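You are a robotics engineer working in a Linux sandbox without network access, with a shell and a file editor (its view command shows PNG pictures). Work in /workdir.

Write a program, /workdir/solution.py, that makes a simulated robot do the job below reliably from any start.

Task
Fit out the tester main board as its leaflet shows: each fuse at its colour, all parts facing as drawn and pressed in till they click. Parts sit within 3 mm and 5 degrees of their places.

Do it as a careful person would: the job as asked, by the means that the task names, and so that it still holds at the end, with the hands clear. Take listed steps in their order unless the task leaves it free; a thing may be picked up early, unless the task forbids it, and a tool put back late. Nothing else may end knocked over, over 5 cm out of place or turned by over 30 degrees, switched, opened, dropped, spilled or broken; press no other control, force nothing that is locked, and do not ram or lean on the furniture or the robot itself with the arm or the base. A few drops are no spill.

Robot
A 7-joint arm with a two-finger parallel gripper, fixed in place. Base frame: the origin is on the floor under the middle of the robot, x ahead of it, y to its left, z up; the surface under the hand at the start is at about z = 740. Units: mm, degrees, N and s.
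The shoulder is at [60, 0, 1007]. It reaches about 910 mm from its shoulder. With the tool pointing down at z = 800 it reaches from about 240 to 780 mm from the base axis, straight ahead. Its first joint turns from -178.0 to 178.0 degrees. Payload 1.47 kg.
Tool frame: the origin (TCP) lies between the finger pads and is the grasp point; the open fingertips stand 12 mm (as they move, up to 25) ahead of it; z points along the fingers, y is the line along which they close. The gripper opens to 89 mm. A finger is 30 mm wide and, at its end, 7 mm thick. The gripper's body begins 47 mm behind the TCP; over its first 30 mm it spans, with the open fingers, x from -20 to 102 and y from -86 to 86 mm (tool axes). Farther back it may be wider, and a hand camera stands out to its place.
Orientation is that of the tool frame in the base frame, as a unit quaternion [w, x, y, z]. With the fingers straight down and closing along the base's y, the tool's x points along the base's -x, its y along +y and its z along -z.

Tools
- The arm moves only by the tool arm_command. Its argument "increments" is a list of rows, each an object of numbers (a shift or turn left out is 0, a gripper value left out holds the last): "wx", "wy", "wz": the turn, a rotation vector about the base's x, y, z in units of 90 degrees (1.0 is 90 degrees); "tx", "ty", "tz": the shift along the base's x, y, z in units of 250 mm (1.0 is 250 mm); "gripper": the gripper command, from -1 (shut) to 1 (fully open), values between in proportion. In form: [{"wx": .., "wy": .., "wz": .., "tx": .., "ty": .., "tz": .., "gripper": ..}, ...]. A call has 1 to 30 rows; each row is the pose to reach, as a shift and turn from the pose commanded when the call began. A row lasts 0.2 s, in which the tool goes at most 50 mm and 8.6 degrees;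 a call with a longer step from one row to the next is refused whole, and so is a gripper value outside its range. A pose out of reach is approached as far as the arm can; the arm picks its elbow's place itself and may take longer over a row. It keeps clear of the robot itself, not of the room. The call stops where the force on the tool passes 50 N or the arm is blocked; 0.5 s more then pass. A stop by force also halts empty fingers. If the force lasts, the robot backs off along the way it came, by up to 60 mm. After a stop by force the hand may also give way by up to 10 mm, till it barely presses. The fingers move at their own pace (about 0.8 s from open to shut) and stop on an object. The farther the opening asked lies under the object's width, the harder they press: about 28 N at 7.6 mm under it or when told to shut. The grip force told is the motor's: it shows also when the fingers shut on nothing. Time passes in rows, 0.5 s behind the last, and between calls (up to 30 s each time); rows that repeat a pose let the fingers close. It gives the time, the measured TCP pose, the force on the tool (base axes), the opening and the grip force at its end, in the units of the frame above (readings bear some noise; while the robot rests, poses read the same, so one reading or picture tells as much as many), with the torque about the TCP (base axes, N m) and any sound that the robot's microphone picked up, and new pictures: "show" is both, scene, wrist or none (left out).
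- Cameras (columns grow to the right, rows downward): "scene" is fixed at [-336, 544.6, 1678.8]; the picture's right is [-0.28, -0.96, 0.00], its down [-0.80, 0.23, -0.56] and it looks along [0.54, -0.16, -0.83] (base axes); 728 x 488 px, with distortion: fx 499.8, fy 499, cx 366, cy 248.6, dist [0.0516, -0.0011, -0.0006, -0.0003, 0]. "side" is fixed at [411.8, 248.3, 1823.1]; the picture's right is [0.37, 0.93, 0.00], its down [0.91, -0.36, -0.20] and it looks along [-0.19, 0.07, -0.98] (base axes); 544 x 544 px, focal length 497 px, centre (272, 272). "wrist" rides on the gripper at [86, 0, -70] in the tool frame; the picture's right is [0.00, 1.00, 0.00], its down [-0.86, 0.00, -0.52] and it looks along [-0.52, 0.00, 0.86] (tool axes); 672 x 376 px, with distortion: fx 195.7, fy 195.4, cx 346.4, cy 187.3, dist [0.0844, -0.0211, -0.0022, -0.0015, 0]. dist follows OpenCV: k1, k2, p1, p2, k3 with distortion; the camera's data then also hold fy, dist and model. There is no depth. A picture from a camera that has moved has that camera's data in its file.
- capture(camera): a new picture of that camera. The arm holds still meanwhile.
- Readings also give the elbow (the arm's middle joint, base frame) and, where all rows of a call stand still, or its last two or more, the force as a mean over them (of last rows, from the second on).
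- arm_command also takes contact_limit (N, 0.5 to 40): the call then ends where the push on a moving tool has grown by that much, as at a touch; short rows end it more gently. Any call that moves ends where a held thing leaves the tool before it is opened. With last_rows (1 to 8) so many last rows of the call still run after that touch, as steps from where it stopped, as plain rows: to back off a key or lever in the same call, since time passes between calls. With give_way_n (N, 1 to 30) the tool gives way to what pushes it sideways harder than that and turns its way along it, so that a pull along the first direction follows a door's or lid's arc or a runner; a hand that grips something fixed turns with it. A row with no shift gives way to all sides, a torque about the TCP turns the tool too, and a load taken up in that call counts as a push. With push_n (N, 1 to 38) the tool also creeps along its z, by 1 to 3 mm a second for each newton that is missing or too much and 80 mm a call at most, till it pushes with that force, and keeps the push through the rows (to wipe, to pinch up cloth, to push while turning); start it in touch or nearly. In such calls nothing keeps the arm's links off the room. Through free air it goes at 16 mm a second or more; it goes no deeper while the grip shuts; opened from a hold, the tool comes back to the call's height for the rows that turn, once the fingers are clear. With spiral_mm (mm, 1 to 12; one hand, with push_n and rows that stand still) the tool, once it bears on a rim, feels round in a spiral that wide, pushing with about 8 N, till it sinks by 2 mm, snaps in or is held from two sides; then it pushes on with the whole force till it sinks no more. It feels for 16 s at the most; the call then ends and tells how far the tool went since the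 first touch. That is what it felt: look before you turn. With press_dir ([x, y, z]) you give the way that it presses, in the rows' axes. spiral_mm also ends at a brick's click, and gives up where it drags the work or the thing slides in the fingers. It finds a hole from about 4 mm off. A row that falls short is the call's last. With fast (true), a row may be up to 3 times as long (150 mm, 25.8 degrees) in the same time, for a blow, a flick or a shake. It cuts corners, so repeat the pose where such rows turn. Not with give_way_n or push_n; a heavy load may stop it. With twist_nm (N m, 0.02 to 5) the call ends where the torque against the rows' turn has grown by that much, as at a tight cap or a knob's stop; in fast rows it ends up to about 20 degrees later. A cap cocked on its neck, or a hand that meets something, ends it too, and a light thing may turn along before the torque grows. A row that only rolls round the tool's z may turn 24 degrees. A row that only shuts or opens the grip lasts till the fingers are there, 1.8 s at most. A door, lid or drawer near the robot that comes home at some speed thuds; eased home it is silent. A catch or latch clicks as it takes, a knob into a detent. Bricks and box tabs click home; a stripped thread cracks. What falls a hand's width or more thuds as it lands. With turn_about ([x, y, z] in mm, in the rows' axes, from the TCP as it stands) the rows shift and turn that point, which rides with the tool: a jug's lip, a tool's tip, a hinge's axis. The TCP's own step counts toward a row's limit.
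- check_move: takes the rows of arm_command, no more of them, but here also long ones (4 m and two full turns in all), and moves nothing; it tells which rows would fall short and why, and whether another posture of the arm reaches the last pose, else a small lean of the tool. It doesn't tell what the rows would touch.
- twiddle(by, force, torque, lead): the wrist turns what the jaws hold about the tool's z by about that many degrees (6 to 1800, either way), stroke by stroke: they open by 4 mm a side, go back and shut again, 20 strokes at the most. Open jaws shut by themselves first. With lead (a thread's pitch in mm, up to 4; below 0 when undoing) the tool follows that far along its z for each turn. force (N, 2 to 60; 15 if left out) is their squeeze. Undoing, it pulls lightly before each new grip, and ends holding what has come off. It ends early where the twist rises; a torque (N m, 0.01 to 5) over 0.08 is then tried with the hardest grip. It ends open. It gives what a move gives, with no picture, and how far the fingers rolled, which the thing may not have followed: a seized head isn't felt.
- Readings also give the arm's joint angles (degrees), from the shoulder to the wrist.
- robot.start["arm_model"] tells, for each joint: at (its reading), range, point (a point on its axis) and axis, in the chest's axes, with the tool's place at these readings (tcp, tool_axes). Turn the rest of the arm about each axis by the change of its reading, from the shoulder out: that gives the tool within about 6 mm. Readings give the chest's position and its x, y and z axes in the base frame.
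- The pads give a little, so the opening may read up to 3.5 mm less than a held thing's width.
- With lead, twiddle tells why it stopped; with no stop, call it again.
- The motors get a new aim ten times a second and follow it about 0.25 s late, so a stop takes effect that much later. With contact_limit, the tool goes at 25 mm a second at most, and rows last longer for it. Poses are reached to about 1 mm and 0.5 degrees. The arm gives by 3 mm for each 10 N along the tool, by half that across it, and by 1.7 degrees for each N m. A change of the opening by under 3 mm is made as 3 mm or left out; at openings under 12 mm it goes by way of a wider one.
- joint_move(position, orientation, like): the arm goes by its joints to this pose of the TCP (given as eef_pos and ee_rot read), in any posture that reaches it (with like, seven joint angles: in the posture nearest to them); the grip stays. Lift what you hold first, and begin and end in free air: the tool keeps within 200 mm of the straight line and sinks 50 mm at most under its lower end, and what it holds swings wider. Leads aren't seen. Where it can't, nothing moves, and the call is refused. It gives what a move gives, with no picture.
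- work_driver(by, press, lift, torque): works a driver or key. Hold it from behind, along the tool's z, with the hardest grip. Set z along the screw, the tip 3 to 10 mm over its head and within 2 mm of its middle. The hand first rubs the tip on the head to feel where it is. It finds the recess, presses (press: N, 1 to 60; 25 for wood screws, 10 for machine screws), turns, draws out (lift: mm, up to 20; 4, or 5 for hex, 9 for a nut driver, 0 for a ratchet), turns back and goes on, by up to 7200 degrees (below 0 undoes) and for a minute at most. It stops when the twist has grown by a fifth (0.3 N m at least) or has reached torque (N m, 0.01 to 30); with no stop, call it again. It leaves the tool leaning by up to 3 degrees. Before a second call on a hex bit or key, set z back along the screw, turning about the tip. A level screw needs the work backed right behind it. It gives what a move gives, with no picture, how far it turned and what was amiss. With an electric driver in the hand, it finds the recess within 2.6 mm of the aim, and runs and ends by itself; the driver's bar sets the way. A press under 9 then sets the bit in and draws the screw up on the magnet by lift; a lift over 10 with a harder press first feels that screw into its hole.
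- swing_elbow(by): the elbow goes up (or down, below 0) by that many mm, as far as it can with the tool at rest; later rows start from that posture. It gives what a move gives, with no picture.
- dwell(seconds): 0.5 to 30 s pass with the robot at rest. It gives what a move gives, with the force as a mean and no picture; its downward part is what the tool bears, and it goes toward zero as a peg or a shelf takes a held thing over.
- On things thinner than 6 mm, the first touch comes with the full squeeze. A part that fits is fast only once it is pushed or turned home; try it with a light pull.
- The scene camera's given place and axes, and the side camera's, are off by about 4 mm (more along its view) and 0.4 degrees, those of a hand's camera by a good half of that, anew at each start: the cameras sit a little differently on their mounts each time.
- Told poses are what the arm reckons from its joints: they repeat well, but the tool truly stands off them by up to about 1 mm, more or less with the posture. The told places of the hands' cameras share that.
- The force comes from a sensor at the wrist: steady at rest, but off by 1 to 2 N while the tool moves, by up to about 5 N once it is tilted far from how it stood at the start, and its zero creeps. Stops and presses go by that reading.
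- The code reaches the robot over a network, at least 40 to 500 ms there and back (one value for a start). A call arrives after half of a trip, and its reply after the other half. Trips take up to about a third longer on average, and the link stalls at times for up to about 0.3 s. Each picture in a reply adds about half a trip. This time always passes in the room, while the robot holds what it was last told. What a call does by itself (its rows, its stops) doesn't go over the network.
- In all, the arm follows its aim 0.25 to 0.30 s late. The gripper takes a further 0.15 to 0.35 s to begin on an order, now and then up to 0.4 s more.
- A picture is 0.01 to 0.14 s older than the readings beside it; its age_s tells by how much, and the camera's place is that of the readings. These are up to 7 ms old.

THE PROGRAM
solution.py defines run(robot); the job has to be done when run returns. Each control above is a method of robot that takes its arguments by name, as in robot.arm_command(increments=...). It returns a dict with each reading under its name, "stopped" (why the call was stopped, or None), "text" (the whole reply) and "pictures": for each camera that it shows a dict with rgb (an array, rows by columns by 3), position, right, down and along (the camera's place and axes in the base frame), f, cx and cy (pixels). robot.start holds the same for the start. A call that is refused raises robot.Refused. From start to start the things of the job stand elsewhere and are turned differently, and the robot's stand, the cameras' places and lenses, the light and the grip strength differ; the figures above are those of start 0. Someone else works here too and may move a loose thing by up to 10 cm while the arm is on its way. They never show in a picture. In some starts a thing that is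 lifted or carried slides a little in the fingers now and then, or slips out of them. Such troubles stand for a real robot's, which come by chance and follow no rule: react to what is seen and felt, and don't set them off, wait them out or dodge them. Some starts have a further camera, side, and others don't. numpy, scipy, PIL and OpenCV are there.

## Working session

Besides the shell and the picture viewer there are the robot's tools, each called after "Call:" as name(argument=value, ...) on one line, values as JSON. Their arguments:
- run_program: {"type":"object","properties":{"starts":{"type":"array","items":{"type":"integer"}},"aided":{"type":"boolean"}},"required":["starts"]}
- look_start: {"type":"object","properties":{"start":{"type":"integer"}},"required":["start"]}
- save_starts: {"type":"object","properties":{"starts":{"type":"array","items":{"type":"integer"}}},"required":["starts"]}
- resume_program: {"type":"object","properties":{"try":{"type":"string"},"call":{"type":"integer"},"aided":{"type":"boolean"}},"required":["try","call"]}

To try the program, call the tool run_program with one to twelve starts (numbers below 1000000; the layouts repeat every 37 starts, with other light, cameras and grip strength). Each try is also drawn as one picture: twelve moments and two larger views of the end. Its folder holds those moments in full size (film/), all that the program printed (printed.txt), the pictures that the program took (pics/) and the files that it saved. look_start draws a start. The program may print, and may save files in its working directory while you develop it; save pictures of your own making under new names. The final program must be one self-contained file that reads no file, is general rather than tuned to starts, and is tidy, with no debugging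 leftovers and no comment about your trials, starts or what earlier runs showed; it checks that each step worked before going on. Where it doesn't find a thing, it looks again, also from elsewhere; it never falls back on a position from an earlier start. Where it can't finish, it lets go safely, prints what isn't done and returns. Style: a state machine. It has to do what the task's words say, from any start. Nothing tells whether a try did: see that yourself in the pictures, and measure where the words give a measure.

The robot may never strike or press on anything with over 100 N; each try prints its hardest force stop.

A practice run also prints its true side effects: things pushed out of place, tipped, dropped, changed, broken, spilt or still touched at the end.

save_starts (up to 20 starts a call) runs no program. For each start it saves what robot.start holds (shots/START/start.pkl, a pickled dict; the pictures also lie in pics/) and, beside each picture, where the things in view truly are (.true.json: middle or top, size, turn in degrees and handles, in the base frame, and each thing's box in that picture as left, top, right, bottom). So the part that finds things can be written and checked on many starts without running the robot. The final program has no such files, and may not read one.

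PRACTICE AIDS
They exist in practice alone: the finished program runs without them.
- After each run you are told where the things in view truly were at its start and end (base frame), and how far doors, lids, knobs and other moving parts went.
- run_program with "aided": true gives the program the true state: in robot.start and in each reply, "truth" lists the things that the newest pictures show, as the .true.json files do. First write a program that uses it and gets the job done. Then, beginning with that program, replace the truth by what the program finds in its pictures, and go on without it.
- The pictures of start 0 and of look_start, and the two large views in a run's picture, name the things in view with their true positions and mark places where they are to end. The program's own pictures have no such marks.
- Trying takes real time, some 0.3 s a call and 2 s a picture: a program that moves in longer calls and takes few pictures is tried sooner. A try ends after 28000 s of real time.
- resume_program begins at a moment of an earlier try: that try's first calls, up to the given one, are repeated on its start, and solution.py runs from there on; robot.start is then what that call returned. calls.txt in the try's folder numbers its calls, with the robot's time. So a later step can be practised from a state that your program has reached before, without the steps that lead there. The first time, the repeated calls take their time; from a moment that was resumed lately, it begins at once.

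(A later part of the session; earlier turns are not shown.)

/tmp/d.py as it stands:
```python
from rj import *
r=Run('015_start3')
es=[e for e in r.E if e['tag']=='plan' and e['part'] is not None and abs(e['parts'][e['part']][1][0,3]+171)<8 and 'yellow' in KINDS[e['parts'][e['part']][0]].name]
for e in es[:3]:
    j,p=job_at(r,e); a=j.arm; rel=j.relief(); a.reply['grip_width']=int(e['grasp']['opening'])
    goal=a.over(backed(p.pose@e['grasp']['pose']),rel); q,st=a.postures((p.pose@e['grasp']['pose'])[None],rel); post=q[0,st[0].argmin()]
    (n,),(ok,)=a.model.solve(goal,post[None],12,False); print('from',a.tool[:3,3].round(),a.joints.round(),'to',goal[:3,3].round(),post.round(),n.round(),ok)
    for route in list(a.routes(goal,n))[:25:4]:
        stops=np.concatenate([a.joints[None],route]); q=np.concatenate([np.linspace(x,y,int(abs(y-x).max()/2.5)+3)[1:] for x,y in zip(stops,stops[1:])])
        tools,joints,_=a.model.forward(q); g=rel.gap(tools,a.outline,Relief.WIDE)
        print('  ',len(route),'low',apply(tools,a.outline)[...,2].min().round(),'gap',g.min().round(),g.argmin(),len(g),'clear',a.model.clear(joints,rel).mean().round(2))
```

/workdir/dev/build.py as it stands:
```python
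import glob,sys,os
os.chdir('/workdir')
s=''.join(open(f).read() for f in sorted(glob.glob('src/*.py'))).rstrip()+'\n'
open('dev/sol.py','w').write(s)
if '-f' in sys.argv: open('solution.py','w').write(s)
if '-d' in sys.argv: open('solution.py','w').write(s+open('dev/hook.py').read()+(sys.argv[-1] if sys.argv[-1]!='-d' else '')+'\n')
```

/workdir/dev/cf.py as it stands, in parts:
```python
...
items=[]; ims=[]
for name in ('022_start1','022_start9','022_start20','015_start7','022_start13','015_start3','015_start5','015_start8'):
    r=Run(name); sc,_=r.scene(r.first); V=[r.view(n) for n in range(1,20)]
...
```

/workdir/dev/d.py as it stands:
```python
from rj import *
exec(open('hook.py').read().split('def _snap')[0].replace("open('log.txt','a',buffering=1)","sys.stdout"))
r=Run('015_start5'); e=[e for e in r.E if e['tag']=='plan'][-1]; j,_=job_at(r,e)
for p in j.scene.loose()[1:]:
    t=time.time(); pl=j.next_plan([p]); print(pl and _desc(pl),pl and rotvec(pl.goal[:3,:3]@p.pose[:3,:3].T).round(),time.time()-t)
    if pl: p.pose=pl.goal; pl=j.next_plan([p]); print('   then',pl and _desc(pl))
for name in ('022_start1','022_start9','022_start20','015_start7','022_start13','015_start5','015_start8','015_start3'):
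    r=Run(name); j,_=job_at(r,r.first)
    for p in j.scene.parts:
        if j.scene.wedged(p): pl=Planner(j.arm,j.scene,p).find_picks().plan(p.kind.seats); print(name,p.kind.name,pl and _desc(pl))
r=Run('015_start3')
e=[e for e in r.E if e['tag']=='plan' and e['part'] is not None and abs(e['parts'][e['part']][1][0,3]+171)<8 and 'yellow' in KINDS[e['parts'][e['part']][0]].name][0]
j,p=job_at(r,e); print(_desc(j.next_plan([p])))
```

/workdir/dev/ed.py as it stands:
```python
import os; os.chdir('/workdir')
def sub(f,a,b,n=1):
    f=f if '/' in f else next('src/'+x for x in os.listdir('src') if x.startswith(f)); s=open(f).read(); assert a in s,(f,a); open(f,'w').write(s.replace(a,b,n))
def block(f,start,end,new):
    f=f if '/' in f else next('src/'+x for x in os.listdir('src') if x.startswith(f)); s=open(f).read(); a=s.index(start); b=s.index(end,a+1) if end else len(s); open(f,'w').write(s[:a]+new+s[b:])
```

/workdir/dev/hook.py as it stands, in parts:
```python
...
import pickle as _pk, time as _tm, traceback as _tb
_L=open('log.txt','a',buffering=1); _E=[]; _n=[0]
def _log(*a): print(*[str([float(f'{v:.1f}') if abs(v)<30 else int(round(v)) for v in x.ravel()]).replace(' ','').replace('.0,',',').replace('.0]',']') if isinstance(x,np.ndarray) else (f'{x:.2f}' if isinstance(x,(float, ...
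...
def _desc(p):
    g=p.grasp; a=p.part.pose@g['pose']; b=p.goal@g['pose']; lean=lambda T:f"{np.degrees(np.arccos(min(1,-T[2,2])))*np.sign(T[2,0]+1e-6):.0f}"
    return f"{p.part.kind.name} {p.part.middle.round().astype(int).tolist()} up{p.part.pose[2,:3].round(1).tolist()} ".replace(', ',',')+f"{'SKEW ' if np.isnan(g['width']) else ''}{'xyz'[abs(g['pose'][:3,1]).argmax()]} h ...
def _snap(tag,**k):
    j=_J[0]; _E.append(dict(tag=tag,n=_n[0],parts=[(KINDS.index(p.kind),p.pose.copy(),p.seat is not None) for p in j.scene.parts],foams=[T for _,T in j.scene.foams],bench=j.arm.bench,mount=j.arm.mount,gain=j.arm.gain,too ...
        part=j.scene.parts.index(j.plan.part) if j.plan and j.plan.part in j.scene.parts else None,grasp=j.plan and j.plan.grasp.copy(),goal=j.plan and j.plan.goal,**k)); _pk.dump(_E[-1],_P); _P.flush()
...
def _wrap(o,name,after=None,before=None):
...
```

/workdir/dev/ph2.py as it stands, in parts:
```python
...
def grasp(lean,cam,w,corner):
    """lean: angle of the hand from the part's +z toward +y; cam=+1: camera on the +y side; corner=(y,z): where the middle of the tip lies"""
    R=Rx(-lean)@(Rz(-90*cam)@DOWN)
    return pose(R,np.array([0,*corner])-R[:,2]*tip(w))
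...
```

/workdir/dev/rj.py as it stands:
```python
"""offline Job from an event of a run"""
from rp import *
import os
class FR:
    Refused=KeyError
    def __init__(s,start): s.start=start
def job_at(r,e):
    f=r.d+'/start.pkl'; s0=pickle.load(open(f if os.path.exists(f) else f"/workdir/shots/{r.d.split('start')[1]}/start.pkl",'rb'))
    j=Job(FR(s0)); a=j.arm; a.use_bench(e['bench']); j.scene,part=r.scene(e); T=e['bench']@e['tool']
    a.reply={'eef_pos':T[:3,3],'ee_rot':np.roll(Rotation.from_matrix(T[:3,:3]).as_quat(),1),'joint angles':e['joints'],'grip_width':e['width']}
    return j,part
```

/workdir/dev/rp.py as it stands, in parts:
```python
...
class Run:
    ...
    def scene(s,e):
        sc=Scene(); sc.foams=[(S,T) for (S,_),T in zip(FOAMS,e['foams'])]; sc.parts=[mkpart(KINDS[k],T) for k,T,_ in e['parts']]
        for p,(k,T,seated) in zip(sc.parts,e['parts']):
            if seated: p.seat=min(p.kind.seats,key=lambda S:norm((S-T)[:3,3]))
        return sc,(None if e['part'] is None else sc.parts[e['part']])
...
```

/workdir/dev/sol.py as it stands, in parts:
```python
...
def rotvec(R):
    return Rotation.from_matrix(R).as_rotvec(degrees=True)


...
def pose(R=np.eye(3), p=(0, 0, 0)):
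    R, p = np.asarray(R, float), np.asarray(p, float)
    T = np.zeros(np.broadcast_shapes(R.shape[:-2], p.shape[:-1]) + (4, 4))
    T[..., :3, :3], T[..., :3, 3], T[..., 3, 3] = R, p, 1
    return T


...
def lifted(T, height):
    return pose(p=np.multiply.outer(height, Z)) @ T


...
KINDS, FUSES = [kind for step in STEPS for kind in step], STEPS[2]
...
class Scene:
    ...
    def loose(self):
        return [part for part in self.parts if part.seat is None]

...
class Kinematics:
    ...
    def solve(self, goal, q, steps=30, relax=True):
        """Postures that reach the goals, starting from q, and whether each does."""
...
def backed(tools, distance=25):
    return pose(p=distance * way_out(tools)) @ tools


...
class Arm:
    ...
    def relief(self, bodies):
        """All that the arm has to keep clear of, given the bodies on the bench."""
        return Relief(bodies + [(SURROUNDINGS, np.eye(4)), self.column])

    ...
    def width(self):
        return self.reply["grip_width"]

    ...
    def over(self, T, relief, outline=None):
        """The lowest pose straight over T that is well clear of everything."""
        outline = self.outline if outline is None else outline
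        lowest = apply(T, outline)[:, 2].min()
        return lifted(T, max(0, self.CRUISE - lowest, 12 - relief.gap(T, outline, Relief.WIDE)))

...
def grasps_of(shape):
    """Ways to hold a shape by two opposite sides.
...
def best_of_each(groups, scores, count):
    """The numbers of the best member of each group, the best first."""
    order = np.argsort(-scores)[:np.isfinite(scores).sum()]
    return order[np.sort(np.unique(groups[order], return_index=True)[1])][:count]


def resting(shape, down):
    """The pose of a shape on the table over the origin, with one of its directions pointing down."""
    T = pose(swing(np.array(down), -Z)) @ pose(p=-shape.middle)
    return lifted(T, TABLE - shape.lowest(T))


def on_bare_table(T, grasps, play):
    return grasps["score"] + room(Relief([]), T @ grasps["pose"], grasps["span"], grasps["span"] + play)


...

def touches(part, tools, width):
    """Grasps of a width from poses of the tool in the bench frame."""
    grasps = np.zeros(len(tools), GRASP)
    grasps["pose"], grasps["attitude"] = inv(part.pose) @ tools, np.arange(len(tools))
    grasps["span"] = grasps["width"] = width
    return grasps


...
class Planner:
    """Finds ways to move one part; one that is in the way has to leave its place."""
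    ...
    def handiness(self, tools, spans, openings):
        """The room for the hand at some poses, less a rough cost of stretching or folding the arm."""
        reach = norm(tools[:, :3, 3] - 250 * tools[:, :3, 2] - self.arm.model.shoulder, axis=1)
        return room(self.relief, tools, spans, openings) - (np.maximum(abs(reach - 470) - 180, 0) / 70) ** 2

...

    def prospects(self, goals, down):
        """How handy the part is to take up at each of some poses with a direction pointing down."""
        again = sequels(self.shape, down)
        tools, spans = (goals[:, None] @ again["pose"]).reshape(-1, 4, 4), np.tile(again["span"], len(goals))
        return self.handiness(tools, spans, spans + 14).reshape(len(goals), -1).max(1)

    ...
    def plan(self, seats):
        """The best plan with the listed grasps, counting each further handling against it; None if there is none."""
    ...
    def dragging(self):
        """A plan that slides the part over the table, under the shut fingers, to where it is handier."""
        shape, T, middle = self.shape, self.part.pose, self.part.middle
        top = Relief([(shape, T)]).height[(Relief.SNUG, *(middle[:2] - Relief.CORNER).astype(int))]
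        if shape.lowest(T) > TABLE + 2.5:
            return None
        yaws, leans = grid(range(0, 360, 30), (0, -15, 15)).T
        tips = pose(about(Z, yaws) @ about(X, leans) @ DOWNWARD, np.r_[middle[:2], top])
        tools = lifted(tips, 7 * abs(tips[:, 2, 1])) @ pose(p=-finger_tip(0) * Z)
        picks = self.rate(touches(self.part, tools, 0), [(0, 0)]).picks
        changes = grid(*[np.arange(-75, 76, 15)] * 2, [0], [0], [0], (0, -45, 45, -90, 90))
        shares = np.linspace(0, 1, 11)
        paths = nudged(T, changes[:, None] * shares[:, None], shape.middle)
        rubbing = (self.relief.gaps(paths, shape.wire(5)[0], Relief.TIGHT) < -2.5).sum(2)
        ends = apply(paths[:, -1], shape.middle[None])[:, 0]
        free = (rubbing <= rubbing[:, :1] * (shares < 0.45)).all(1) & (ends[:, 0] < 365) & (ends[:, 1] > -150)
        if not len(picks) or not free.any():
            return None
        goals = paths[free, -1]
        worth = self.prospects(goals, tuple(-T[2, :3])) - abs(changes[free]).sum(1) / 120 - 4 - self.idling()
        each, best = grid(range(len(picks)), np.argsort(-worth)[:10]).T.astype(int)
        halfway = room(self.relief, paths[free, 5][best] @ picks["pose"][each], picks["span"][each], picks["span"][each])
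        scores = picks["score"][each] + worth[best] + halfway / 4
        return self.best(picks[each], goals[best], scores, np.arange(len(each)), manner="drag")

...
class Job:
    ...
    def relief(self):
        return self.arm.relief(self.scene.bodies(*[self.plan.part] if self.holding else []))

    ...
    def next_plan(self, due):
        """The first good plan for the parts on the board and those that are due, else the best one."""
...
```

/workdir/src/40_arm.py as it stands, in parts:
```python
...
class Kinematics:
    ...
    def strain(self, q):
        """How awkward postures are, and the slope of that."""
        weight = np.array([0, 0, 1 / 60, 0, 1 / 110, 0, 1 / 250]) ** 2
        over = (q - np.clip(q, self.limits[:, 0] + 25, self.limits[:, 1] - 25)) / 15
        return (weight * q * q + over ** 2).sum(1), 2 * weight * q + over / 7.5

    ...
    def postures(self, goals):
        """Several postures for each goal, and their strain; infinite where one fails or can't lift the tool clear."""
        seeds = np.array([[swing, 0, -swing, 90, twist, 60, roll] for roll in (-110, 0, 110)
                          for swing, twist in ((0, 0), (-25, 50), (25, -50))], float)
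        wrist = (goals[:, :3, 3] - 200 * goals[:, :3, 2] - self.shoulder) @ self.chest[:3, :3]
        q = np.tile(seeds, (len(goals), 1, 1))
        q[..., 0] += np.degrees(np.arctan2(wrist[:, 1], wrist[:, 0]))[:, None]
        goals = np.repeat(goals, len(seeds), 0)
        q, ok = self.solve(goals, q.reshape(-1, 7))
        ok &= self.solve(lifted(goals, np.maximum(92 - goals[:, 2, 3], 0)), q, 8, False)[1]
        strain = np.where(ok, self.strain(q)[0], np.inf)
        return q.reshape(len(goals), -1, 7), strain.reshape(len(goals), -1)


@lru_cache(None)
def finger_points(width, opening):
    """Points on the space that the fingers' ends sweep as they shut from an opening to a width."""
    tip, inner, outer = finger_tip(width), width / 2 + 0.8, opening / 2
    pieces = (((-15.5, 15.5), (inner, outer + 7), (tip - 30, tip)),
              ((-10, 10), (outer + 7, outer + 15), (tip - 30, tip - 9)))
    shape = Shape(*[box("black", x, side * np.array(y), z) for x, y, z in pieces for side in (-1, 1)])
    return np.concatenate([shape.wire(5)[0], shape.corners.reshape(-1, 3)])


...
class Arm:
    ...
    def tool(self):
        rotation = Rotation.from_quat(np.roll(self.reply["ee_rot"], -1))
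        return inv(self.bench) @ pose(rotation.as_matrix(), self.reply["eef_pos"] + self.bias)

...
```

```bash
cd /workdir/dev && python3 - <<'EOF'
from ed import *
sub('40','return q.reshape(len(goals), -1, 7), strain.reshape(len(goals), -1)','return q.reshape(-1, len(seeds), 7), strain.reshape(-1, len(seeds))')
EOF
python3 build.py && export OMP_NUM_THREADS=1 OPENBLAS_NUM_THREADS=1 && python3 d.py 2>&1 | cut -c1-200 | tail -30
```

```text
None None 1.848813772201538
terminal block [232,119,-7] up[0.0,1.0,0.0] z h0 +0 15>15 s-9.4 DRAG park[273,153]up[0,1,0] [ -0.   0. -45.] 2.2214486598968506
   then terminal block [277,149,-7] up[0.0,1.0,0.0] x h10 +14 -37>52 s-0.6 park[170,-120]up[0,0,1]
022_start1 orange fuse orange fuse [-275,-46,11] up[-0.0,-0.0,1.0] x h0 +14 0>0 s-0.4 LOOSEN park[-275,-46]up[0,0,1]
022_start9 orange fuse orange fuse [-277,34,11] up[0.0,0.0,1.0] x h0 +14 0>0 s-0.2 LOOSEN park[-277,34]up[0,0,1]
022_start20 green fuse green fuse [-245,-75,11] up[-0.0,-0.0,1.0] x h0 +14 0>0 s-0.2 LOOSEN park[-245,-75]up[0,0,1]
015_start7 red fuse red fuse [-299,-27,11] up[-0.0,-0.0,1.0] x h0 +14 0>0 s-0.2 LOOSEN park[-299,-27]up[0,0,1]
yellow fuse [-171,11,-7] up[-0.2,1.0,0.0] x h9 +8 -17>-11 s-3.6 park[-89,-128]up[0,1,0]
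```

```bash
cd /workdir/dev && export OMP_NUM_THREADS=1 OPENBLAS_NUM_THREADS=1 && cat > d.py <<'EOF'
from rj import *
exec(open('hook.py').read().split('def _snap')[0].replace("open('log.txt','a',buffering=1)","sys.stdout"))
r=Run('015_start3')
e=[e for e in r.E if e['tag']=='plan' and e['part'] is not None and abs(e['parts'][e['part']][1][0,3]+171)<8 and 'yellow' in KINDS[e['parts'][e['part']][0]].name][0]
j,p=job_at(r,e); pl=j.next_plan([p]); a=j.arm; rel=j.relief(); a.reply['grip_width']=int(pl.grasp['opening'])
T=p.pose@pl.grasp['pose']; goal=a.over(backed(T),rel); print(a.model.shoulder,T.round(2),goal[:3,3],pl.pick_posture)
for z in (20,40,60,80,92): print(z,a.model.solve(lifted(T,z-T[2,3])[None],pl.pick_posture[None],8,False),a.model.solve(lifted(T,z-T[2,3]),pl.pick_posture[None],12,False))
print(a.model.solve(goal,pl.pick_posture[None],12,False))
r=Run('015_start5'); e=[e for e in r.E if e['tag']=='plan'][-1]; j,_=job_at(r,e); p=j.scene.loose()[1]
import sol,inspect
src=inspect.getsource(Planner.dragging).replace("        if not len(picks) or not free","        print(top,len(picks),free.sum(),rubbing[0,0],changes[free][:20,[0,1,5]].tolist(),self.prospects(paths[free,-1],tuple(-T[2,:3])).max() if free.any() else 0)\n        if not len(picks) or not free")
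import textwrap; exec(textwrap.dedent(src)); dragging(Planner(j.arm,j.scene,p)); print(j.scene.foams[0][1].round(2))
EOF
python3 d.py 2>&1 | cut -c1-300 | tail -30
```

```text
[  62.43 -593.71  251.08] [[  -0.9    -0.35    0.25 -165.5 ]
 [  -0.4     0.9    -0.16   19.39]
 [  -0.17   -0.24   -0.96   18.44]
 [   0.      0.      0.      1.  ]] [-167.67   24.96   79.78] [ 68.99  67.35  -0.39  42.3   -8.97  84.65 -86.85]
20 (array([[ 68.99,  67.24,  -0.39,  42.24,  -8.96,  84.81, -86.87]]), array([ True])) (array([[ 68.99,  67.24,  -0.39,  42.24,  -8.96,  84.81, -86.87]]), array([ True]))
40 (array([[ 69.03,  66.07,  -0.4 ,  41.11,  -8.92,  87.09, -87.21]]), array([ True])) (array([[ 69.03,  66.07,  -0.4 ,  41.11,  -8.92,  87.09, -87.21]]), array([ True]))
60 (array([[ 69.08,  65.36,  -0.43,  39.16,  -8.88,  89.73, -87.6 ]]), array([ True])) (array([[ 69.08,  65.36,  -0.43,  39.16,  -8.88,  89.73, -87.6 ]]), array([ True]))
80 (array([[ 69.14,  65.3 ,  -0.5 ,  36.01,  -8.82,  92.9 , -88.07]]), array([ True])) (array([[ 69.14,  65.3 ,  -0.5 ,  36.01,  -8.82,  92.9 , -88.07]]), array([ True]))
92 (array([[ 69.19,  65.82,  -0.56,  33.12,  -8.78,  95.24, -88.42]]), array([ True])) (array([[ 69.19,  65.82,  -0.56,  33.12,  -8.78,  95.24, -88.42]]), array([ True]))
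(array([[ 69.47,  72.52,  -2.07,  22.88,  -7.45,  98.56, -89.22]]), array([False]))
-6.7499366 10 20 3 [[-15.0, -75.0, 0.0], [-15.0, -60.0, 0.0], [-15.0, -60.0, 45.0], [-15.0, -45.0, 0.0], [-15.0, -45.0, 45.0], [-15.0, -30.0, 0.0], [-15.0, -30.0, 45.0], [-15.0, -15.0, 0.0], [-15.0, -15.0, 45.0], [0.0, -60.0, -45.0], [0.0, -60.0, -90.0], [0.0, -45.0, 0.0], [0.0, -45.0, -45.0], [0.0,
[[   1.      0.      0.   -255.23]
 [  -0.      1.      0.    -23.27]
 [   0.      0.      1.      0.  ]
 [   0.      0.      0.      1.  ]]
```

```bash
cd /workdir/dev && python3 - <<'EOF'
from ed import *
sub('40','''        ok &= self.solve(lifted(goals, np.maximum(92 - goals[:, 2, 3], 0)), q, 8, False)[1]
''','''        ok &= self.solve(lifted(backed(goals), np.maximum(78 - goals[:, 2, 3], -15)), q, 8, False)[1]
''')
block('50','@lru_cache(None)\ndef sequels','def touches','''@lru_cache(None)
def sequels(shape, down, for_seat):
    """The best grasps on a resting shape; to go on to a seat they have to come from near its top."""
    grasps = grasps_of(shape)
    scores = on_bare_table(resting(shape, down), grasps, 14) - 5 * for_seat * grasps["pose"][:, 2, 2]
    return grasps[best_of_each(grasps["attitude"], scores, 4 if for_seat else 16)]


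''')
sub('50','''    def prospects(self, goals, down):''','''    def prospects(self, goals, down, for_seat=True):''')
sub('50','again = sequels(self.shape, down)\n        tools','again = sequels(self.shape, down, for_seat)\n        tools')
sub('50','return self.handiness(tools, spans, spans + 14).reshape','return self.handiness(tools, spans, spans + (14 if for_seat else 8)).reshape')
sub('50','self.prospects(goals, tuple(-T[2, :3])) -','self.prospects(goals, tuple(-T[2, :3]), False) -')
EOF
python3 build.py; export OMP_NUM_THREADS=1 OPENBLAS_NUM_THREADS=1 && cat > d.py <<'EOF'
from rj import *
exec(open('hook.py').read().split('def _snap')[0].replace("open('log.txt','a',buffering=1)","sys.stdout"))
r=Run('015_start5'); e=[e for e in r.E if e['tag']=='plan'][-1]; j,_=job_at(r,e); print(e['n'])
for p in j.scene.loose()[1:]:
    t=time.time(); pl=j.next_plan([p]); print(pl and _desc(pl),pl and rotvec(pl.goal[:3,:3]@p.pose[:3,:3].T).round(),time.time()-t)
    if pl: p.pose=pl.goal; pl=j.next_plan([p]); print('   then',pl and _desc(pl))
r=Run('015_start3')
e=[e for e in r.E if e['tag']=='plan' and e['part'] is not None and abs(e['parts'][e['part']][1][0,3]+171)<8 and 'yellow' in KINDS[e['parts'][e['part']][0]].name][0]
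j,p=job_at(r,e); pl=j.next_plan([p]); print(_desc(pl),pl.pick_posture)
EOF
python3 d.py 2>&1 | cut -c1-200 | tail -30; cat call.py; sed -n 140,150p ../runs/015_start5/log.txt | cut -c1-150
```

```text
209
yellow fuse [-163,90,-11] up[0.0,1.0,0.1] x h0 +0 0>0 s-9.8 DRAG park[-158,44]up[0,1,0] [ -0.  -0. -90.] 1.731092929840088
   then yellow fuse [-163,45,-11] up[0.0,1.0,0.1] x h9 +14 -4>-4 s-1.5 park[156,-125]up[0,1,0]
terminal block [232,119,-7] up[0.0,1.0,0.0] z h0 +0 15>15 s-9.3 DRAG park[273,153]up[0,1,0] [ -0.   0. -45.] 1.9609620571136475
   then terminal block [277,149,-7] up[0.0,1.0,0.0] x h10 +14 -37>52 s-0.6 park[170,-120]up[0,0,1]
yellow fuse [-171,11,-7] up[-0.2,1.0,0.0] SKEW x h9 +8 15>9 s-7.7 park[-89,-128]up[0,1,0] [ 61.34  62.02   2.8   52.23   6.51  77.69 -74.93]
import sys,glob
d=glob.glob(f'/workdir/runs/{sys.argv[1]}')[0]; c=[l.split()[0] for l in open(d+'/calls.txt') if 'capture' in l]
print([(n,c[int(n)-1]) for n in sys.argv[2:]])
  swing False [78,15,0,118,125,-25,80] [71,-5,-7,143,25,10,154] []
  TROUBLE there is no way to carry the red fuse [-45,-58,179] w 29.20  [71,-5,-7,143,25,10,154]
  EXAMINE [9.4,-131,-10.5] [102, 103, 104] cpu0 dropped []
    [-0.5,0.1,-0,0,0,-0.1] red fuse [8.9,-131,-10.5] [-0,1,0.1] q 3.78 l 3073
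  EXAMINE [-52,-20,14.7] [105, 106, 107] cpu0 dropped []
[1028s] PLAN red fuse [9,-131,-11] up[-0.0,1.0,0.1] x h8 +14 57>-30 s-1.3 IN -52 cpu0
  confirm 108 True [-0.4,0.1,-0.4] q [4.1,4.1] a 818
  inhand 109 [0.3,0.1,0.3,0,0,0] c 0.68 e 0.81 a 808 w 29.20 [2.9,2.9,2.7,2.9]
  push True off [0.7,0.2] from [0.5,0.4,14.8] to [-0.1,0.6,-0.6,0.2,-0.1,0.1] 6s [] 
[1061s] PLAN None cpu1
SURVEY 19 parts 17 cpu6 missing [] mount [0.4,-0.4,1.5,0,-0.2,-0]
```

```bash
cd /workdir && cat > /tmp/t3.py <<'EOF'
STEPS=(FUSES,)
_wrap(Arm,'grip',lambda r,pre,t,a,o:_J[0].plan and _J[0].plan.manner=='loosen' and o>0 and _log('    rock',pre,a.tool[:3,3]),lambda a,o:a.width)
EOF
python3 dev/build.py -d "$(cat /tmp/t3.py)"
```

```text
(no output)
```

Call:
run_program(starts=[5,7,20])

```text
start 5: the program ran to its end; ended at 396 s after 257 calls; force stops 0; side effects: none; picture: runs/027_start5/film.png
truly, at the start (base frame, mm): load module middle [572.0, 131.0, 754.0], turned -112.0 degrees; load module middle [629.0, 239.0, 756.0], turned 117.0 degrees; load module middle [468.0, 188.0, 754.0], turned 134.0 degrees; load module middle [479.0, 329.0, 752.0], turned 51.0 degrees; blue relay middle [274.0, 385.0, 751.0], turned 161.0 degrees; blue relay middle [223.0, 578.0, 753.0], turned 138.0 degrees; blue relay middle [204.0, 778.0, 751.0], turned -48.0 degrees; blue relay middle [289.0, 427.0, 765.0], turned -96.0 degrees; green blade fuse middle [170.0, 584.0, 765.0], turned -45.0 degrees; red blade fuse middle [151.0, 656.0, 765.0], turned -45.0 degrees; yellow blade fuse middle [313.0, 642.0, 744.0], turned -56.0 degrees; orange blade fuse middle [170.0, 799.0, 744.0], turned -140.0 degrees; green terminal block middle [358.0, 234.0, 747.0], turned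 -14.0 degrees; green terminal block middle [362.0, 350.0, 761.0], turned -56.0 degrees; green terminal block middle [612.0, 383.0, 747.0], turned 48.0 degrees; green terminal block middle [531.0, 163.0, 747.0], turned 13.0 degrees
truly, at the end (base frame, mm): load module middle [572.0, 131.0, 754.0], turned -112.0 degrees; load module middle [629.0, 239.0, 756.0], turned 117.0 degrees; load module middle [468.0, 188.0, 754.0], turned 134.0 degrees; load module middle [479.0, 329.0, 752.0], turned 51.0 degrees; blue relay middle [274.0, 385.0, 751.0], turned 161.0 degrees; blue relay middle [223.0, 578.0, 753.0], turned 138.0 degrees; blue relay middle [204.0, 778.0, 751.0], turned -48.0 degrees; blue relay middle [216.0, 427.0, 751.0], turned -45.0 degrees; green blade fuse middle [273.0, 526.0, 773.0], turned -45.0 degrees; red blade fuse middle [313.0, 486.0, 773.0], turned -45.0 degrees; yellow blade fuse middle [353.0, 446.0, 773.0], turned -45.0 degrees; orange blade fuse middle [392.0, 407.0, 773.0], turned -45.0 degrees; green terminal block middle [358.0, 234.0, 747.0], turned -14.0 degrees; green terminal block middle [417.0, 226.0, 747.0], turned -15.0 degrees; green terminal block middle [612.0, 383.0, 747.0], turned 48.0 degrees; green terminal block middle [531.0, 163.0, 747.0], turned 13.0 degrees
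Not fitted: 4 load module, 4 relay, 4 terminal block, 1 controller

start 7: the program ran to its end; ended at 2657 s after 1810 calls; force stops 87, the hardest at 50 N; side effects: none; picture: runs/027_start7/film.png
truly, at the start (base frame, mm): load module middle [556.0, 337.0, 752.0], turned 135.0 degrees; load module middle [482.0, 98.0, 754.0], turned 88.0 degrees; load module middle [721.0, 250.0, 754.0], turned -129.0 degrees; load module middle [486.0, 213.0, 756.0], turned -169.0 degrees; blue relay middle [306.0, 633.0, 751.0], turned -138.0 degrees; blue relay middle [393.0, 212.0, 751.0], turned -144.0 degrees; blue relay middle [52.0, 516.0, 751.0], turned -41.0 degrees; blue relay middle [179.0, 640.0, 751.0], turned 126.0 degrees; green blade fuse middle [195.0, 367.0, 744.0], turned 146.0 degrees; red blade fuse middle [169.0, 549.0, 765.0], turned 51.0 degrees; yellow blade fuse middle [290.0, 475.0, 750.0], turned 32.0 degrees; orange blade fuse middle [158.0, 612.0, 744.0], turned 7.0 degrees; green terminal block middle [563.0, 272.0, 747.0], turned -54.0 degrees; green terminal block middle [657.0, 283.0, 747.0], turned 55.0 degrees; green terminal block middle [370.0, 251.0, 755.0], turned 46.0 degrees; green terminal block middle [649.0, 68.0, 747.0], turned -161.0 degrees
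truly, at the end (base frame, mm): load module middle [318.0, 575.0, 752.0], turned -137.0 degrees; load module middle [482.0, 98.0, 754.0], turned 88.0 degrees; load module middle [721.0, 250.0, 754.0], turned -129.0 degrees; load module middle [486.0, 213.0, 756.0], turned -169.0 degrees; blue relay middle [306.0, 633.0, 751.0], turned -138.0 degrees; blue relay middle [393.0, 212.0, 751.0], turned -144.0 degrees; blue relay middle [52.0, 516.0, 751.0], turned -41.0 degrees; blue relay middle [178.0, 640.0, 751.0], turned 126.0 degrees; green blade fuse middle [238.0, 356.0, 744.0], turned 151.0 degrees; red blade fuse middle [192.0, 481.0, 766.0], turned 68.0 degrees; yellow blade fuse middle [388.0, 340.0, 773.0], turned -45.0 degrees; orange blade fuse middle [428.0, 300.0, 773.0], turned -45.0 degrees; green terminal block middle [563.0, 272.0, 747.0], turned -54.0 degrees; green terminal block middle [657.0, 283.0, 747.0], turned 55.0 degrees; green terminal block middle [370.0, 251.0, 755.0], turned 46.0 degrees; green terminal block middle [649.0, 68.0, 747.0], turned -161.0 degrees
loosen: the fingers missed the red fuse
loosen: the fingers missed the red fuse
loosen: the fingers missed the red fuse
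loosen: the fingers missed the red fuse
loosen: the fingers missed the red fuse
loosen: the fingers missed the red fuse
loosen: the fingers missed the red fuse
loosen: the fingers missed the red fuse
pick: the load module did not come up
pick: the load module did not come up
pick: the load module did not come up
carry: there is no way to carry the orange fuse
loosen: the fingers met something on their way to the red fuse
loosen: the fingers met something on their way to the red fuse
loosen: the fingers met something on their way to the red fuse
loosen: the fingers met something on their way to the red fuse
loosen: the fingers met something on their way to the red fuse
Not fitted: 4 load module, 4 relay, 1 green fuse, 1 red fuse, 4 terminal block, 1 controller

start 20: the program ran to its end; ended at 812 s after 536 calls; force stops 1, the hardest at 50 N; side effects: none; picture: runs/027_start20/film.png
truly, at the start (base frame, mm): load module middle [447.0, 157.0, 754.0], turned 18.0 degrees; load module middle [636.0, 226.0, 754.0], turned -158.0 degrees; load module middle [296.0, 308.0, 754.0], turned -70.0 degrees; load module middle [498.0, 345.0, 752.0], turned 32.0 degrees; blue relay middle [173.0, 742.0, 751.0], turned 129.0 degrees; blue relay middle [377.0, 569.0, 765.0], turned -129.0 degrees; blue relay middle [277.0, 598.0, 756.0], turned -144.0 degrees; blue relay middle [297.0, 779.0, 751.0], turned -89.0 degrees; green blade fuse middle [138.0, 583.0, 765.0], turned 45.0 degrees; red blade fuse middle [151.0, 655.0, 765.0], turned -45.0 degrees; yellow blade fuse middle [256.0, 377.0, 744.0], turned -129.0 degrees; orange blade fuse middle [12.0, 607.0, 744.0], turned 30.0 degrees; green terminal block middle [659.0, 389.0, 747.0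], turned -16.0 degrees; green terminal block middle [406.0, 370.0, 761.0], turned 122.0 degrees; green terminal block middle [543.0, 156.0, 747.0], turned -154.0 degrees; green terminal block middle [701.0, 319.0, 747.0], turned 69.0 degrees
truly, at the end (base frame, mm): load module middle [447.0, 157.0, 754.0], turned 18.0 degrees; load module middle [636.0, 226.0, 754.0], turned -158.0 degrees; load module middle [296.0, 308.0, 754.0], turned -70.0 degrees; load module middle [498.0, 345.0, 752.0], turned 32.0 degrees; blue relay middle [170.0, 743.0, 751.0], turned 135.0 degrees; blue relay middle [389.0, 263.0, 751.0], turned 166.0 degrees; blue relay middle [281.0, 598.0, 756.0], turned -135.0 degrees; blue relay middle [297.0, 779.0, 751.0], turned -89.0 degrees; green blade fuse middle [274.0, 526.0, 774.0], turned -45.0 degrees; red blade fuse middle [313.0, 486.0, 773.0], turned -45.0 degrees; yellow blade fuse middle [353.0, 446.0, 773.0], turned 135.0 degrees; orange blade fuse middle [393.0, 406.0, 773.0], turned -45.0 degrees; green terminal block middle [659.0, 389.0, 747.0], turned -16.0 degrees; green terminal block middle [280.0, 364.0, 747.0], turned 165.0 degrees; green terminal block middle [543.0, 156.0, 747.0], turned -154.0 degrees; green terminal block middle [701.0, 319.0, 747.0], turned 69.0 degrees
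loosen: the fingers missed the green fuse
loosen: the fingers missed the green fuse
loosen: the fingers missed the green fuse
Not fitted: 4 load module, 4 relay, 4 terminal block, 1 controller
```

```bash
cd /workdir; cat > dev/lg2.py <<'EOF'
import sys,re
"""log with rocks folded"""
out=[]
for l in open(f'/workdir/runs/{sys.argv[1]}/log.txt'):
    s=l.split()
    if s[0]=='rock':
        if not out[-1].startswith('    rocks'): out.append('    rocks')
        out[-1]+=' '+s[1][:4]
    elif s[0]=='!!' and 'passed its' in l and out[-1].startswith('    rocks'): out[-1]+=' !'
    elif s[0] in ('confirm',) and s[2]=='True' or s[0] in('inhand',) and max(map(abs,eval(s[2])))<1.5 or s[0]=='swing' and s[1]=='True': continue
    else: out.append(l.rstrip().replace('np.float64','').replace('stopped in row','stop'))
print('\n'.join(x[:150] for x in out))
EOF
python3 dev/lg2.py 027_start5 | head -40; python3 dev/lg2.py 027_start20 | head -90
```

```text
SURVEY 19 parts 17 cpu26 missing [] mount [0.2,-0.8,1.8,0,-0.2,-0.1]
[49s] PLAN relay [-27,-79,11] up[0.0,1.0,-0.0] x h15 +14 0>0 s0.5 park[-80,-117]up[0,1,0] cpu2 q 4.06 l 468
[100s] PLAN terminal block [78,-81,7] up[0.0,1.0,-0.0] x h13 +14 -7>-8 s-0.2 park[202,-125]up[0,1,0] cpu2 q 4.26 l 836
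[123s] PLAN red fuse [-287,-15,10] up[0.0,0.0,1.0] x h12 +14 1>0 s3.7 IN -52 cpu1 q 3.82 l 1900
  push True 30 from [-0.1,-0.5,6.2] to [-0.4,-0.4,-0.6,-0.1,-0,0.4] 9s Fmax [0.5,-3,14.6]
[162s] PLAN green fuse [-223,-52,10] up[-0.0,0.0,1.0] x h12 +14 1>0 s3.7 IN -108 cpu2 q 3.63 l 1901
  push True 30 from [-0.6,0.1,6.3] to [-0.6,-0.3,-0.2,0.4,0.1,0.2] 10s Fmax [1.5,-3.6,15.6]
[200s] PLAN orange fuse [-375,100,-11] up[0.0,-1.0,0.1] x h5 +14 41>41 s-5.7 park[124,-123]up[0,-1,0] cpu1 q 4.21 l 3253
[228s] PLAN orange fuse [120,-125,-11] up[0.0,-1.0,0.1] x h6 +14 57>-30 s-2.3 IN 60 cpu1
  push True 30 from [0.2,0,6.7] to [0.1,0.3,0.4,-0.2,0.5,-0.3] 9s Fmax [-0.1,-2.5,16]
[275s] PLAN yellow fuse [-163,90,-11] up[-0.0,1.0,0.1] z h0 +0 15>15 s-9.2 DRAG park[-159,44]up[0,1,0] cpu1 q 3.84 l 2967
  ease left 6.27 [-0.3,0,6.3] F [0,-0.6,0.5] stop 2: the force on the tool chang
  EXAMINE [-163,44,-10.9] [33, 34, 35] cpu1 dropped [('yellow fuse', [-155.0, 50.0, -11.0], (2.2))]
    new yellow fuse [-156,54,-9.6] [0,-1,0] q 3.99 l 3047
[301s] PLAN yellow fuse [-156,54,-10] up[0.0,-1.0,0.0] x h7 +14 -7>-4 s-3.6 park[-155,-121]up[0,-1,0] cpu1
  slide [-6,0,1.5]
[326s] PLAN yellow fuse [-155,-125,-11] up[0.0,-1.0,0.1] x h6 +14 57>-30 s-3.1 IN 4 cpu0
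  push True 30 from [0.4,-0.1,6.3] to [-0.1,0.1,-0.1,0.1,-0.3,0.2] 9s Fmax [0.5,-2,13.5]
  seat True yellow fuse [-0.2,-0.3,-0.4,-0.1,-0.4,-0] q 3.67 rev 1.01 up 0.82 1.59
  seat True orange fuse [-0.4,-0.1,-0.7,0.3,0.1,-0] q 3.61 rev 1.00 up 0.75 2.29
  seat True green fuse [-0.9,0,-0.8,0.6,0,0.1] q 2.98 rev 1.00 up 0.66 1.91
  seat True red fuse [-0.5,-0.2,-0.5,0.8,0.1,0.1] q 2.94 rev 1.00 up 0.74 2.12
END 395.50 pictures 44 cpu 51.21 troubles 0
SURVEY 19 parts 17 cpu25 missing [] mount [2.1,-1.9,1.7,-0.1,-0.2,0.2]
[52s] PLAN yellow fuse [-16,-138,-11] up[-0.0,-1.0,0.1] x h9 +14 -4>-4 s-1.1 park[-6,-130]up[0,-1,0] cpu4 q 4.07 l 3191
[104s] PLAN green fuse [-245,-75,11] up[-0.0,-0.0,1.0] x h0 +14 0>0 s-0.2 LOOSEN park[-245,-75]up[0,0,1] cpu2 q 4.01 l 2113
    rocks 37.6 32.4 33.2 38.0 34.8 ! 30.0 34.4
  !! stop 3: the held thing left the tool; the commanded pose is now the measured one [] [-242,-77,37] w 42.80 F [0.3,-0.2,0.1] [74,35,10,99,-8,47,-48
    rocks 42.8
  EXAMINE [-245,-75,10.8] [23, 24, 25] cpu3 dropped []
    [-1.6,-0.6,1,-1.7,1.9,-2.4] green fuse [-246,-75,11.8] [0,-0,1] q 2.84 l 1501
[180s] PLAN green fuse [-246,-75,12] up[0.0,-0.0,1.0] x h0 +14 0>0 s-0.2 LOOSEN park[-247,-75]up[0,0,1] cpu2 q 2.84 l 1501
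    rocks 88.8 32.8 33.6 32.8
  !! stop 3: the held thing left the tool; the commanded pose is now the measured one [] [-246,-79,29] w 40.40 F [0.2,-1.7,3.9] [79,36,4,98,-3,47,-49]
    rocks 34.4 32.0
  !! stop 4: the held thing left the tool; the commanded pose is now the measured one [] [-245,-79,28.7] w 43.20 F [1.1,-1.4,4.9] [77,36,7,98,-4,48,-4
    rocks 34.8 42.0
  EXAMINE [-247,-77,11.8] [27, 28, 29] cpu3 dropped []
    [1.7,-5.7,6,-0.9,-2.1,0.3] green fuse [-245,-83,17.8] [0,0,1] q 3.76 l 1966
[256s] PLAN green fuse [-245,-83,18] up[0.0,0.0,1.0] x h0 +14 0>0 s-0.2 LOOSEN park[-245,-83]up[0,0,1] cpu2 q 3.76 l 1966
    rocks 88.4
  ease left 1.60 [-0.3,1.2,1] F [0.3,-0.3,0.7]
    rocks 31.6 34.4
  !! stop 1: the held thing left the tool; the commanded pose is now the measured one [] [-246,-82,29.7] w 42.80 F [-0.2,0,0.3] [80,35,4,100,-3,45,-50
    rocks 31.6 34.0 32.8
  !! stop 6: the held thing left the tool; the commanded pose is now the measured one [] [-250,-90,28.9] w 42.00 F [0.6,-2.3,2.8] [77,35,7,100,-5,47,-
  TROUBLE the fingers missed the green fuse [-245,-82,30] w 34.40  [77,35,7,100,-6,45,-48]
    rocks 34.4 40.8
  EXAMINE [-245,-82,0] [31, 32, 33] cpu1 dropped []
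    [-0.5,-1.8,3.4,-12.5,-0,2.2] green fuse [-245,-83,21] [0.3,-0,1] q 3.82 l 1374
    rocks 88.8
  EXAMINE [-245,-82,17.8] [34, 35, 36] cpu1 dropped []
    [0,-0.2,0.1,-0.2,0.2,0] green fuse [-245,-83,21.2] [0.3,-0,1] q 3.81 l 1256
[340s] PLAN green fuse [-245,-83,21] up[0.3,-0.0,1.0] x h0 +14 0>0 s-0.6 LOOSEN park[-245,-84]up[0,0,1] cpu2 q 3.81 l 1256
    rocks 88.8
  TROUBLE the fingers missed the green fuse [-246,-84,31] w 33.20  [85,34,-2,101,2,45,124]
    rocks 33.2 38.8
  EXAMINE [-246,-84,0] [38, 39, 40] cpu4 dropped []
    [0.1,-0.1,-0.1,-0.3,0.2,0.1] green fuse [-245,-83,21.1] [0.3,-0,1] q 3.37 l 1075
    rocks 88.8
  EXAMINE [-246,-83,21.2] [41, 42, 43] cpu3 dropped []
    [0.2,-1.3,0.4,2.3,-0.2,-0.3] green fuse [-245,-85,21.5] [0.2,-0,1] q 3.34 l 948
[378s] PLAN red fuse [-287,-15,10] up[0.0,-0.0,1.0] x h0 +14 0>0 s-0.2 LOOSEN park[-287,-15]up[0,0,1] cpu2 q 3.92 l 2050
    rocks 88.8
  confirm 44 False [0,0,0] q [-0.3,1.4] a 543
    rocks 43.2
  EXAMINE [-287,-15,10.2] [45, 46, 47] cpu2 dropped [('red fuse', [-287.0, -20.0, 13.0], (0.0))]
    new red fuse [-289,-28.5,10.4] [0,-0,1] q 3.91 l 1900
[394s] PLAN orange fuse [-351,-148,-11] up[0.0,1.0,0.1] x h11 +14 -3>-3 s-0.8 park[-157,-121]up[0,1,0] cpu3 q 3.83 l 2844
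[422s] PLAN red fuse [-289,-28,10] up[0.0,-0.0,1.0] x h12 +14 1>0 s3.7 IN -52 cpu4 q 3.91 l 1900
  push True 30 from [0,-0.6,5.9] to [-0.4,-0.6,-0.4,0.4,-0.1,-0.2] 9s Fmax [0.6,-2.8,13.3]
[462s] PLAN orange fuse [-155,-125,-11] up[0.0,1.0,0.1] x h9 +14 4>4 s-1.9 park[-157,-121]up[0,1,0] cpu2
[485s] PLAN green fuse [-245,-85,21] up[0.2,-0.0,1.0] x h0 +14 0>0 s-2.2 LOOSEN park[-245,-86]up[0,0,1] cpu3 q 3.34 l 948
    rocks 37.6 31.2
  TROUBLE the fingers missed the green fuse [-244,-85,31] w 33.60  [82,34,2,101,-2,45,-54]
    rocks 33.6 39.2
  EXAMINE [-244,-85,0] [55, 56, 57] cpu1 dropped []
    [2.4,-2.8,1.2,-1.3,-0.2,-0.1] green fuse [-243,-87,22.7] [0.2,0,1] q 3.74 l 1308
    rocks 88.8
  EXAMINE [-246,-85,21.5] [58, 59, 60] cpu1 dropped []
    [-0,-0.1,0.1,-0.1,-0.2,-0.3] green fuse [-243,-87,22.8] [0.2,0,1] q 3.79 l 1264
[526s] PLAN yellow fuse [-10,-130,-11] up[0.0,-1.0,0.1] x h6 +14 42>-45 s-2.4 IN 4 cpu2
  swing False [52,11,3,133,-138,11,-35] [82,23,-3,114,-33,73,144] []
  push True 30 from [0.3,-0.1,6.3] to [-0.2,0.1,-0.4,0.1,-0.1,0.1] 9s Fmax [1.2,-3.1,14.1]
[576s] PLAN green fuse [-243,-87,23] up[0.2,0.0,1.0] x h0 +14 0>0 s-2.6 LOOSEN park[-243,-89]up[0,0,1] cpu2 q 3.79 l 1264
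    rocks 37.6 29.6 43.2
  EXAMINE [-243,-88,22.8] [64, 65, 66] cpu3 dropped [('green fuse', [-250.0, -88.0, 25.0], (-0.5))]
    new green fuse [-260,-92,10] [0,-1,0.1] q 4.42 l 3535
[603s] PLAN green fuse [-260,-92,10] up[0.0,-1.0,0.1] x h9 +14 -3>-3 s-1.2 park[-355,-121]up[0,-1,0] cpu2 q 4.42 l 3535
[632s] PLAN green fuse [-355,-125,-11] up[0.0,-1.0,0.1] x h6 +14 42>-45 s-2.0 IN -108 cpu2
  swing False [71,15,-2,129,-109,17,-52] [110,29,-9,110,-63,34,110] []
  push True 30 from [-0.2,-0.2,6] to [-0.2,-0.2,0.3,0.2,-0.2,0.1] 9s Fmax [1.6,-2.9,13.9]
[677s] PLAN relay [-65,84,10] up[-0.0,1.0,-0.0] x h8 +4 -15>-15 s-3.7 park[166,-136]up[0,1,0] cpu2 q 3.92 l 502
[700s] PLAN orange fuse [-155,-125,-11] up[0.0,1.0,0.1] x h11 +14 -3>-3 s-3.7 park[-154,-123]up[0,1,0] cpu1
[722s] PLAN terminal block [95,-36,7] up[-0.0,1.0,-0.0] z h5 +14 8>7 s-4.2 park[13,-135]up[0,1,0] cpu1 q 3.96 l 759
[745s] PLAN orange fuse [-150,-125,-11] up[0.0,1.0,0.1] x h7 +8 57>-30 s-4.5 IN 60 cpu0
  push True 30 from [-0.1,-0.3,6.5] to [-0.4,-0.4,-0.2,0.2,0,0.2] 10s Fmax [0.6,-1.7,15.3]
  seat True orange fuse [0.1,0.2,-0.2,1.2,0.1,-0.4] q 3.74 rev 1.00 up 0.88 0.93
  seat True green fuse [-0.5,0.1,0,-0,-0.4,0.2] q 3.03 rev 1.00 up 1.00 0.14
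  seat True yellow fuse [-0.1,0.1,-0.2,0.2,-0.1,0.2] q 3.61 rev 0.99 up 0.96 0.10
  seat True red fuse [0,-0.1,0.3,0.3,0.7,-0] q 3.17 rev 1.00 up 0.90 1.11
END 812.00 pictures 83 cpu 103.47 troubles 3
```

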